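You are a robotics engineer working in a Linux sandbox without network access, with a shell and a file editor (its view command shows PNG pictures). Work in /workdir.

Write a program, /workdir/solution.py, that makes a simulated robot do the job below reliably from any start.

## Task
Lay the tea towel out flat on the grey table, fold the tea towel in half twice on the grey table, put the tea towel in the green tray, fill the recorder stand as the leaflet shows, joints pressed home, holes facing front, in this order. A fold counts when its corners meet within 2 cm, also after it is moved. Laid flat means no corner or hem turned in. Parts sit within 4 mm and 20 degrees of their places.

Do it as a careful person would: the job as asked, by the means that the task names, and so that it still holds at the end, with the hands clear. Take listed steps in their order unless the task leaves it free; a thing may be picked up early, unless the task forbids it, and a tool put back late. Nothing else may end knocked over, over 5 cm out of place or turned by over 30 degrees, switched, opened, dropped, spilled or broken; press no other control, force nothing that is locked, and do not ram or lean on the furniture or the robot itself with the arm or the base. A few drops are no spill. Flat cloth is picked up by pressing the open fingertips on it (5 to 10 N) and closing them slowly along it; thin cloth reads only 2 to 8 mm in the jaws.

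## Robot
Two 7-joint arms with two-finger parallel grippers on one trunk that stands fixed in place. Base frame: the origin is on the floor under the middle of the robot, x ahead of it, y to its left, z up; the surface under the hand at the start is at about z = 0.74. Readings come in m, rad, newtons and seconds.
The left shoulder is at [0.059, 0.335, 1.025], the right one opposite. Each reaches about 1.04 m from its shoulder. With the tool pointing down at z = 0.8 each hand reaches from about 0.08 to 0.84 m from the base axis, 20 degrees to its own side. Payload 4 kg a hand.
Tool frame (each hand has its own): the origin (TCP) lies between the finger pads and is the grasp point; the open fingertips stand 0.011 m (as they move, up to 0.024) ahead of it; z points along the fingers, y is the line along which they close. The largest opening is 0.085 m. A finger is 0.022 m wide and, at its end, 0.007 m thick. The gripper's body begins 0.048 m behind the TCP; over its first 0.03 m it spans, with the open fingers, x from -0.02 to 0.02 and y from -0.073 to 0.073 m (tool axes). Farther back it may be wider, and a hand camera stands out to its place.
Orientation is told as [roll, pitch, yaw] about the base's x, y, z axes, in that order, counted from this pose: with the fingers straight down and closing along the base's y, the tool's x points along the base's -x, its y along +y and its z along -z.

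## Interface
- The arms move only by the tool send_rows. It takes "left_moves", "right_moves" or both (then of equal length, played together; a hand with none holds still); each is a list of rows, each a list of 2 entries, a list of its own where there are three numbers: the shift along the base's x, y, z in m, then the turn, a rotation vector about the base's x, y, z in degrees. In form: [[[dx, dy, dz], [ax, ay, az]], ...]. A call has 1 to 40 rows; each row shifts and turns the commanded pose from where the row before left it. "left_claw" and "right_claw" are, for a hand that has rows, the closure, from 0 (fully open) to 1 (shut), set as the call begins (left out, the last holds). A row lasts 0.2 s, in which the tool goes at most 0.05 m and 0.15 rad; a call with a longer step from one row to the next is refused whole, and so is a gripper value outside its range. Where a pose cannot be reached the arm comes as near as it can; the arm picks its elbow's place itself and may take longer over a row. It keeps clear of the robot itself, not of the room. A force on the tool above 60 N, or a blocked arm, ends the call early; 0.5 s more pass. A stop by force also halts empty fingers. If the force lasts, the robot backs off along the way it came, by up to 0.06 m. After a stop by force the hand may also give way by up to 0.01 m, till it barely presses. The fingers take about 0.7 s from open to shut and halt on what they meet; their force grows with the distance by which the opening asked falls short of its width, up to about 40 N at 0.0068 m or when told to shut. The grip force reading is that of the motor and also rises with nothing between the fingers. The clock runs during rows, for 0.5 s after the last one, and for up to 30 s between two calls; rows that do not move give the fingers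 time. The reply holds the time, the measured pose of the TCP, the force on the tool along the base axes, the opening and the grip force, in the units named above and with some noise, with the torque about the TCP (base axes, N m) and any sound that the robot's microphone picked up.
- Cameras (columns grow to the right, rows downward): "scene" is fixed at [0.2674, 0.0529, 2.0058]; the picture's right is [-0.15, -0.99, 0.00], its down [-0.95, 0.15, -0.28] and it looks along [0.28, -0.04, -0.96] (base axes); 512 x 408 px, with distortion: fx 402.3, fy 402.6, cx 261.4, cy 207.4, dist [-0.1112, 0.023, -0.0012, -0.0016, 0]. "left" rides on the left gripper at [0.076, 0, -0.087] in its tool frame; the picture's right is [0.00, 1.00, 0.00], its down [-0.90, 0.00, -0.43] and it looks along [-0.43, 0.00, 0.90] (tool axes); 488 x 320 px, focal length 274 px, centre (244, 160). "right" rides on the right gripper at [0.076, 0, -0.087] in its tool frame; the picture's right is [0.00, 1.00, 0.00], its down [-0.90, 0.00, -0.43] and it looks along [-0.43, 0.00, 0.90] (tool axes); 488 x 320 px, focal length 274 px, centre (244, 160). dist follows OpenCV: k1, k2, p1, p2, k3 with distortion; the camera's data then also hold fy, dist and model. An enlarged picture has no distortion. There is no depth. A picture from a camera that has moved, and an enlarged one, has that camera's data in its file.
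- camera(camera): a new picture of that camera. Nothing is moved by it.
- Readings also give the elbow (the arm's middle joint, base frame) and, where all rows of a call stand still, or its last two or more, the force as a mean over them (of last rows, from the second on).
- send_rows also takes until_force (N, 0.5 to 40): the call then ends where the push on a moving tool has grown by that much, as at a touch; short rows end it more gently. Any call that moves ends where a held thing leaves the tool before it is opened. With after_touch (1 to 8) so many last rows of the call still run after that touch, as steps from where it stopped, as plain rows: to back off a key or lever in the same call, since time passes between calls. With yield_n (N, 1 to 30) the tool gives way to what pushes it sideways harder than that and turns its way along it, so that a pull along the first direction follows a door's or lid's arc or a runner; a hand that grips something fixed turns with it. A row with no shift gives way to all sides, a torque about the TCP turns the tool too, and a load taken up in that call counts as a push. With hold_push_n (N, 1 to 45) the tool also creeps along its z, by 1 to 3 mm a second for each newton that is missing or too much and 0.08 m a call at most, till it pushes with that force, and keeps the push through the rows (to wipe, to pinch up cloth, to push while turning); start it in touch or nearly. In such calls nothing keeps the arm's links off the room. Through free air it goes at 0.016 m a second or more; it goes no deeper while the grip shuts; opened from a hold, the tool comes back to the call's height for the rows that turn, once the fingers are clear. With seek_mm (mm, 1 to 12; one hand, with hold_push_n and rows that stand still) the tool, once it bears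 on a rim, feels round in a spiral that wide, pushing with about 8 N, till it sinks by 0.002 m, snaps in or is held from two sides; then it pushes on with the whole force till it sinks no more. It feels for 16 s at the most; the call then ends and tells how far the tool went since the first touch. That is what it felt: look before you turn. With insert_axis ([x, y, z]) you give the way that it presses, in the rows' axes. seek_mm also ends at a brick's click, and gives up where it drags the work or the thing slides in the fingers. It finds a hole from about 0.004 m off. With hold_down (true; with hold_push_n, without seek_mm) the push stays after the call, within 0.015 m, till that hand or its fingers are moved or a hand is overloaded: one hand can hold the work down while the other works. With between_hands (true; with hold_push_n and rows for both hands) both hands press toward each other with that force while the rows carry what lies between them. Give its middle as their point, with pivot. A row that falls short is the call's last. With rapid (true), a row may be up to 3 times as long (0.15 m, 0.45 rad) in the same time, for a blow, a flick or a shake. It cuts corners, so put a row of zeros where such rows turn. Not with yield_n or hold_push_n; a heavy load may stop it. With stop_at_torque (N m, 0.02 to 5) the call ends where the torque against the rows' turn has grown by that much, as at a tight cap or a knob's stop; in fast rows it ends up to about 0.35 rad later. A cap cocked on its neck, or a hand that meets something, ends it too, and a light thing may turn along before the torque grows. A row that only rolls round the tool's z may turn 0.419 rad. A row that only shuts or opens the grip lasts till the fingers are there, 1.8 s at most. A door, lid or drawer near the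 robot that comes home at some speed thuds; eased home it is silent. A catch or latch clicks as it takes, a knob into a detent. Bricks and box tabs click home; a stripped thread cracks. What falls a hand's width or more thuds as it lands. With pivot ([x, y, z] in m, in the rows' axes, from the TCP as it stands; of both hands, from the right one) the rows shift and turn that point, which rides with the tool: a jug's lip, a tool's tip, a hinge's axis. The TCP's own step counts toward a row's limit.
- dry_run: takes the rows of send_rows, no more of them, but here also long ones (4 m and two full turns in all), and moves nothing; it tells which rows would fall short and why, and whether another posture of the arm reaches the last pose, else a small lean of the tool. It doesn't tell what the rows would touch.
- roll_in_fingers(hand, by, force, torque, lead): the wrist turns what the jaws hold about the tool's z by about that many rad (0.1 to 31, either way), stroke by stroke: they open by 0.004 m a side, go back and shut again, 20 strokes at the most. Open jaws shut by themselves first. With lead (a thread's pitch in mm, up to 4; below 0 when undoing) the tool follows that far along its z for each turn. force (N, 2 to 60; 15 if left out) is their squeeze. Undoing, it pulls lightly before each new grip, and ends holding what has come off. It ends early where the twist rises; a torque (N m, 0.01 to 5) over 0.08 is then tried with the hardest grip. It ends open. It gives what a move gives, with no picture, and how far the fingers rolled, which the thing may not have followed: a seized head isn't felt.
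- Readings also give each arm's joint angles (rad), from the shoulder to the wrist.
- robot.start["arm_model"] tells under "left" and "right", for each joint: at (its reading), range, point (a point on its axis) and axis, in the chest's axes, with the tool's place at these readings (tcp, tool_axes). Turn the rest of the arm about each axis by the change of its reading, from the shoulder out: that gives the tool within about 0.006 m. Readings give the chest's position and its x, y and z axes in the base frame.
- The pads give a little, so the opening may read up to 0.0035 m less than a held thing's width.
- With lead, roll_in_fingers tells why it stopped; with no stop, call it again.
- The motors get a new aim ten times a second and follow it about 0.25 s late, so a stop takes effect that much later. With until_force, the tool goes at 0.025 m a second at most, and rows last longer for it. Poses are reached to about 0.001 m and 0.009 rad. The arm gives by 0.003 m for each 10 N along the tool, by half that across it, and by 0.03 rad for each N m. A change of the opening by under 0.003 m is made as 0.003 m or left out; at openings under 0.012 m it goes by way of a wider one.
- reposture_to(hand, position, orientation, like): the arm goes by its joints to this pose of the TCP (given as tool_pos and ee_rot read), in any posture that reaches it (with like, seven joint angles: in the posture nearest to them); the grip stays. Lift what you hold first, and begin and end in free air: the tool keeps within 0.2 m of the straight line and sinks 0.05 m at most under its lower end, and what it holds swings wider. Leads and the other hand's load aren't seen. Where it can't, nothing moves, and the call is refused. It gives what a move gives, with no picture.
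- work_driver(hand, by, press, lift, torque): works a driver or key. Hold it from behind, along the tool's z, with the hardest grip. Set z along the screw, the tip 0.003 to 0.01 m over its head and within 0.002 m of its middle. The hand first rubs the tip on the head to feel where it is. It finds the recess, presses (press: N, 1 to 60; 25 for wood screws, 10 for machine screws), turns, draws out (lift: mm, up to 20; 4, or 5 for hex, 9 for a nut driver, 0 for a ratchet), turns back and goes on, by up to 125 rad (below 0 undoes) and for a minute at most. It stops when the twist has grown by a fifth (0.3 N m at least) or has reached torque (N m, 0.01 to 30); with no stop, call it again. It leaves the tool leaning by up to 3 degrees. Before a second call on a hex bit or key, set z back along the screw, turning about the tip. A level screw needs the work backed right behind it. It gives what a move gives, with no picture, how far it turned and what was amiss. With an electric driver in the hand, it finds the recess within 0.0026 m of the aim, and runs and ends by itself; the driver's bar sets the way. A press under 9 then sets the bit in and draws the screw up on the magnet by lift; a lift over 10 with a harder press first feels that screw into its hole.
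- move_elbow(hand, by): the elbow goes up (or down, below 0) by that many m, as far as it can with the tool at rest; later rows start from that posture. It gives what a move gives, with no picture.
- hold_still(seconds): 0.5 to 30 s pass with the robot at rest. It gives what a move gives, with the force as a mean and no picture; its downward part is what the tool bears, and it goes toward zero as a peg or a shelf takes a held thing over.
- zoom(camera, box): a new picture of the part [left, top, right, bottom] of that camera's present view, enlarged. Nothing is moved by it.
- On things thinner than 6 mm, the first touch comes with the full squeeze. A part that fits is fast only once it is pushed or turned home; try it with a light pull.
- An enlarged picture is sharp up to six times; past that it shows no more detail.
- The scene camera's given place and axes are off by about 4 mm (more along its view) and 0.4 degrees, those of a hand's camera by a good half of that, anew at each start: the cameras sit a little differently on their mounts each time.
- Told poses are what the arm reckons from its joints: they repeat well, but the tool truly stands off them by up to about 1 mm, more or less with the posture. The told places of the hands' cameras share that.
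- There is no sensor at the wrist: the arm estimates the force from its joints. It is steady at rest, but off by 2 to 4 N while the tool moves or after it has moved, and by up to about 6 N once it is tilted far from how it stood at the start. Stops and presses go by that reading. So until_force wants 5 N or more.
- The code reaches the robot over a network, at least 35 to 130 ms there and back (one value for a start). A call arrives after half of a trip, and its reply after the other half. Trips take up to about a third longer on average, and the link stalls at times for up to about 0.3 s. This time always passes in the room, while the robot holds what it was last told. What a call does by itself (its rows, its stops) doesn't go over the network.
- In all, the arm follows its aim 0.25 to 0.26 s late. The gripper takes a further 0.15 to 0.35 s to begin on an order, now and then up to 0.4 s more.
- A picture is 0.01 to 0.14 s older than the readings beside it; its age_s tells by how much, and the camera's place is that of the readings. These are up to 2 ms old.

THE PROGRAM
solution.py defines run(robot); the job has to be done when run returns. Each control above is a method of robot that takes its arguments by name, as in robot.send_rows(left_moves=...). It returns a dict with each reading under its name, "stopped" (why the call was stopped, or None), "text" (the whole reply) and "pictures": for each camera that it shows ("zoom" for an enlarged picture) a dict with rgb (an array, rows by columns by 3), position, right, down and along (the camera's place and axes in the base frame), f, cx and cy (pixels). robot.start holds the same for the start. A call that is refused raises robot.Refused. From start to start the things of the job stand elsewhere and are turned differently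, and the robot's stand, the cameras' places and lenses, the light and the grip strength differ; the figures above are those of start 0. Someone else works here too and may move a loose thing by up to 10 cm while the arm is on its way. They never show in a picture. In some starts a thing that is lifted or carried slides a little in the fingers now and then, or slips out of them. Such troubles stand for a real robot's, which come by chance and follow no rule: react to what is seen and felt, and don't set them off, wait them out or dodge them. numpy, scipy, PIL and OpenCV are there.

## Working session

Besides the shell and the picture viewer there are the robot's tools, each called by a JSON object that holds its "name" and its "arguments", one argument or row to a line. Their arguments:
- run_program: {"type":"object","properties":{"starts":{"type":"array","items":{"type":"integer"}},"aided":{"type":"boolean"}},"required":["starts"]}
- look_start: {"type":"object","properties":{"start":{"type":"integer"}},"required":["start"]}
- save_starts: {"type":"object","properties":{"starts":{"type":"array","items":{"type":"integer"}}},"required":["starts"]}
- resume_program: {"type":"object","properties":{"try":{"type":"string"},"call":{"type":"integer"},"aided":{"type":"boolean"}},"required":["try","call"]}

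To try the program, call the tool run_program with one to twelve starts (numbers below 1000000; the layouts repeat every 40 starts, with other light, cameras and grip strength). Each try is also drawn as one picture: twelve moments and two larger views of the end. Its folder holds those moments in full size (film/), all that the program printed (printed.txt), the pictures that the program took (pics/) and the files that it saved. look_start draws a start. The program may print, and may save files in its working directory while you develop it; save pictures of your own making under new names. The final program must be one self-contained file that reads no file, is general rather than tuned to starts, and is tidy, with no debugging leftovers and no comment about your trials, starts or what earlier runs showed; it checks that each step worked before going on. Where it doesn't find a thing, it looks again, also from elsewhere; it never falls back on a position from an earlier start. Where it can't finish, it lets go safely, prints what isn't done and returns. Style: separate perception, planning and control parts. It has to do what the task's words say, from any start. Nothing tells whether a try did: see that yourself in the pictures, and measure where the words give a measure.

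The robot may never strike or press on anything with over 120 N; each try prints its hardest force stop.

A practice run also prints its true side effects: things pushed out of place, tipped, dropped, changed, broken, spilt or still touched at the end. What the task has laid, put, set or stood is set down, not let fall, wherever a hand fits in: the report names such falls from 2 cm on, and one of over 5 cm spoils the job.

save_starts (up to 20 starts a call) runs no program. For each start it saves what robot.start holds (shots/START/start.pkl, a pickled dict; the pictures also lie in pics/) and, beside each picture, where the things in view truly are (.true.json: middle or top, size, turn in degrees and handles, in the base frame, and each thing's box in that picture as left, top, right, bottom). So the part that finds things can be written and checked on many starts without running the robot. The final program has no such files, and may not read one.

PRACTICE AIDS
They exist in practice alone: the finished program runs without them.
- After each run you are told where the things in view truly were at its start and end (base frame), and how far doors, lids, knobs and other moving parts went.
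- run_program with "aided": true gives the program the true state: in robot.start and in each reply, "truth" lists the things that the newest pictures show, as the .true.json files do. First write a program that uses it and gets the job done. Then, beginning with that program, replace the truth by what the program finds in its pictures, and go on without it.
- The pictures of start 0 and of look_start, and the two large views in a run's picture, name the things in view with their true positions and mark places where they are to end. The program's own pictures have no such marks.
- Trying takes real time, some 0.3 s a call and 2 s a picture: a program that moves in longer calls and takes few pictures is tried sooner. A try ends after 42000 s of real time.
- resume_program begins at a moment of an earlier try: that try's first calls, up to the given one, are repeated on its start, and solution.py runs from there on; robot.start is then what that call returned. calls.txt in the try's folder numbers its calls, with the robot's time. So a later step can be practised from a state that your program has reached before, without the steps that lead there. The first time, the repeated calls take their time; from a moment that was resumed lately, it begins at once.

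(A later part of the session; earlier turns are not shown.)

View /workdir/view/a.png

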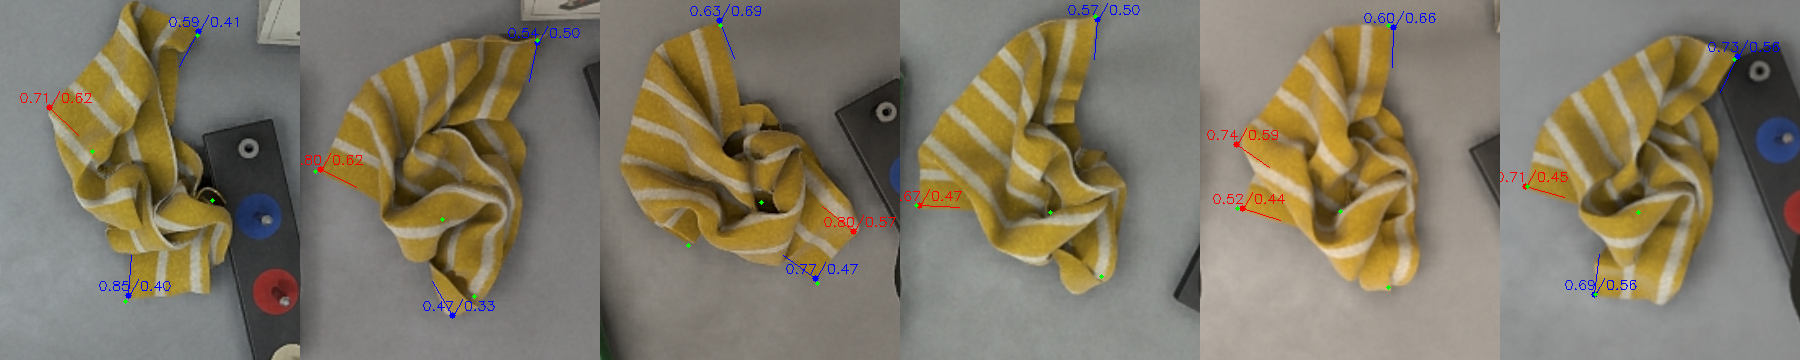

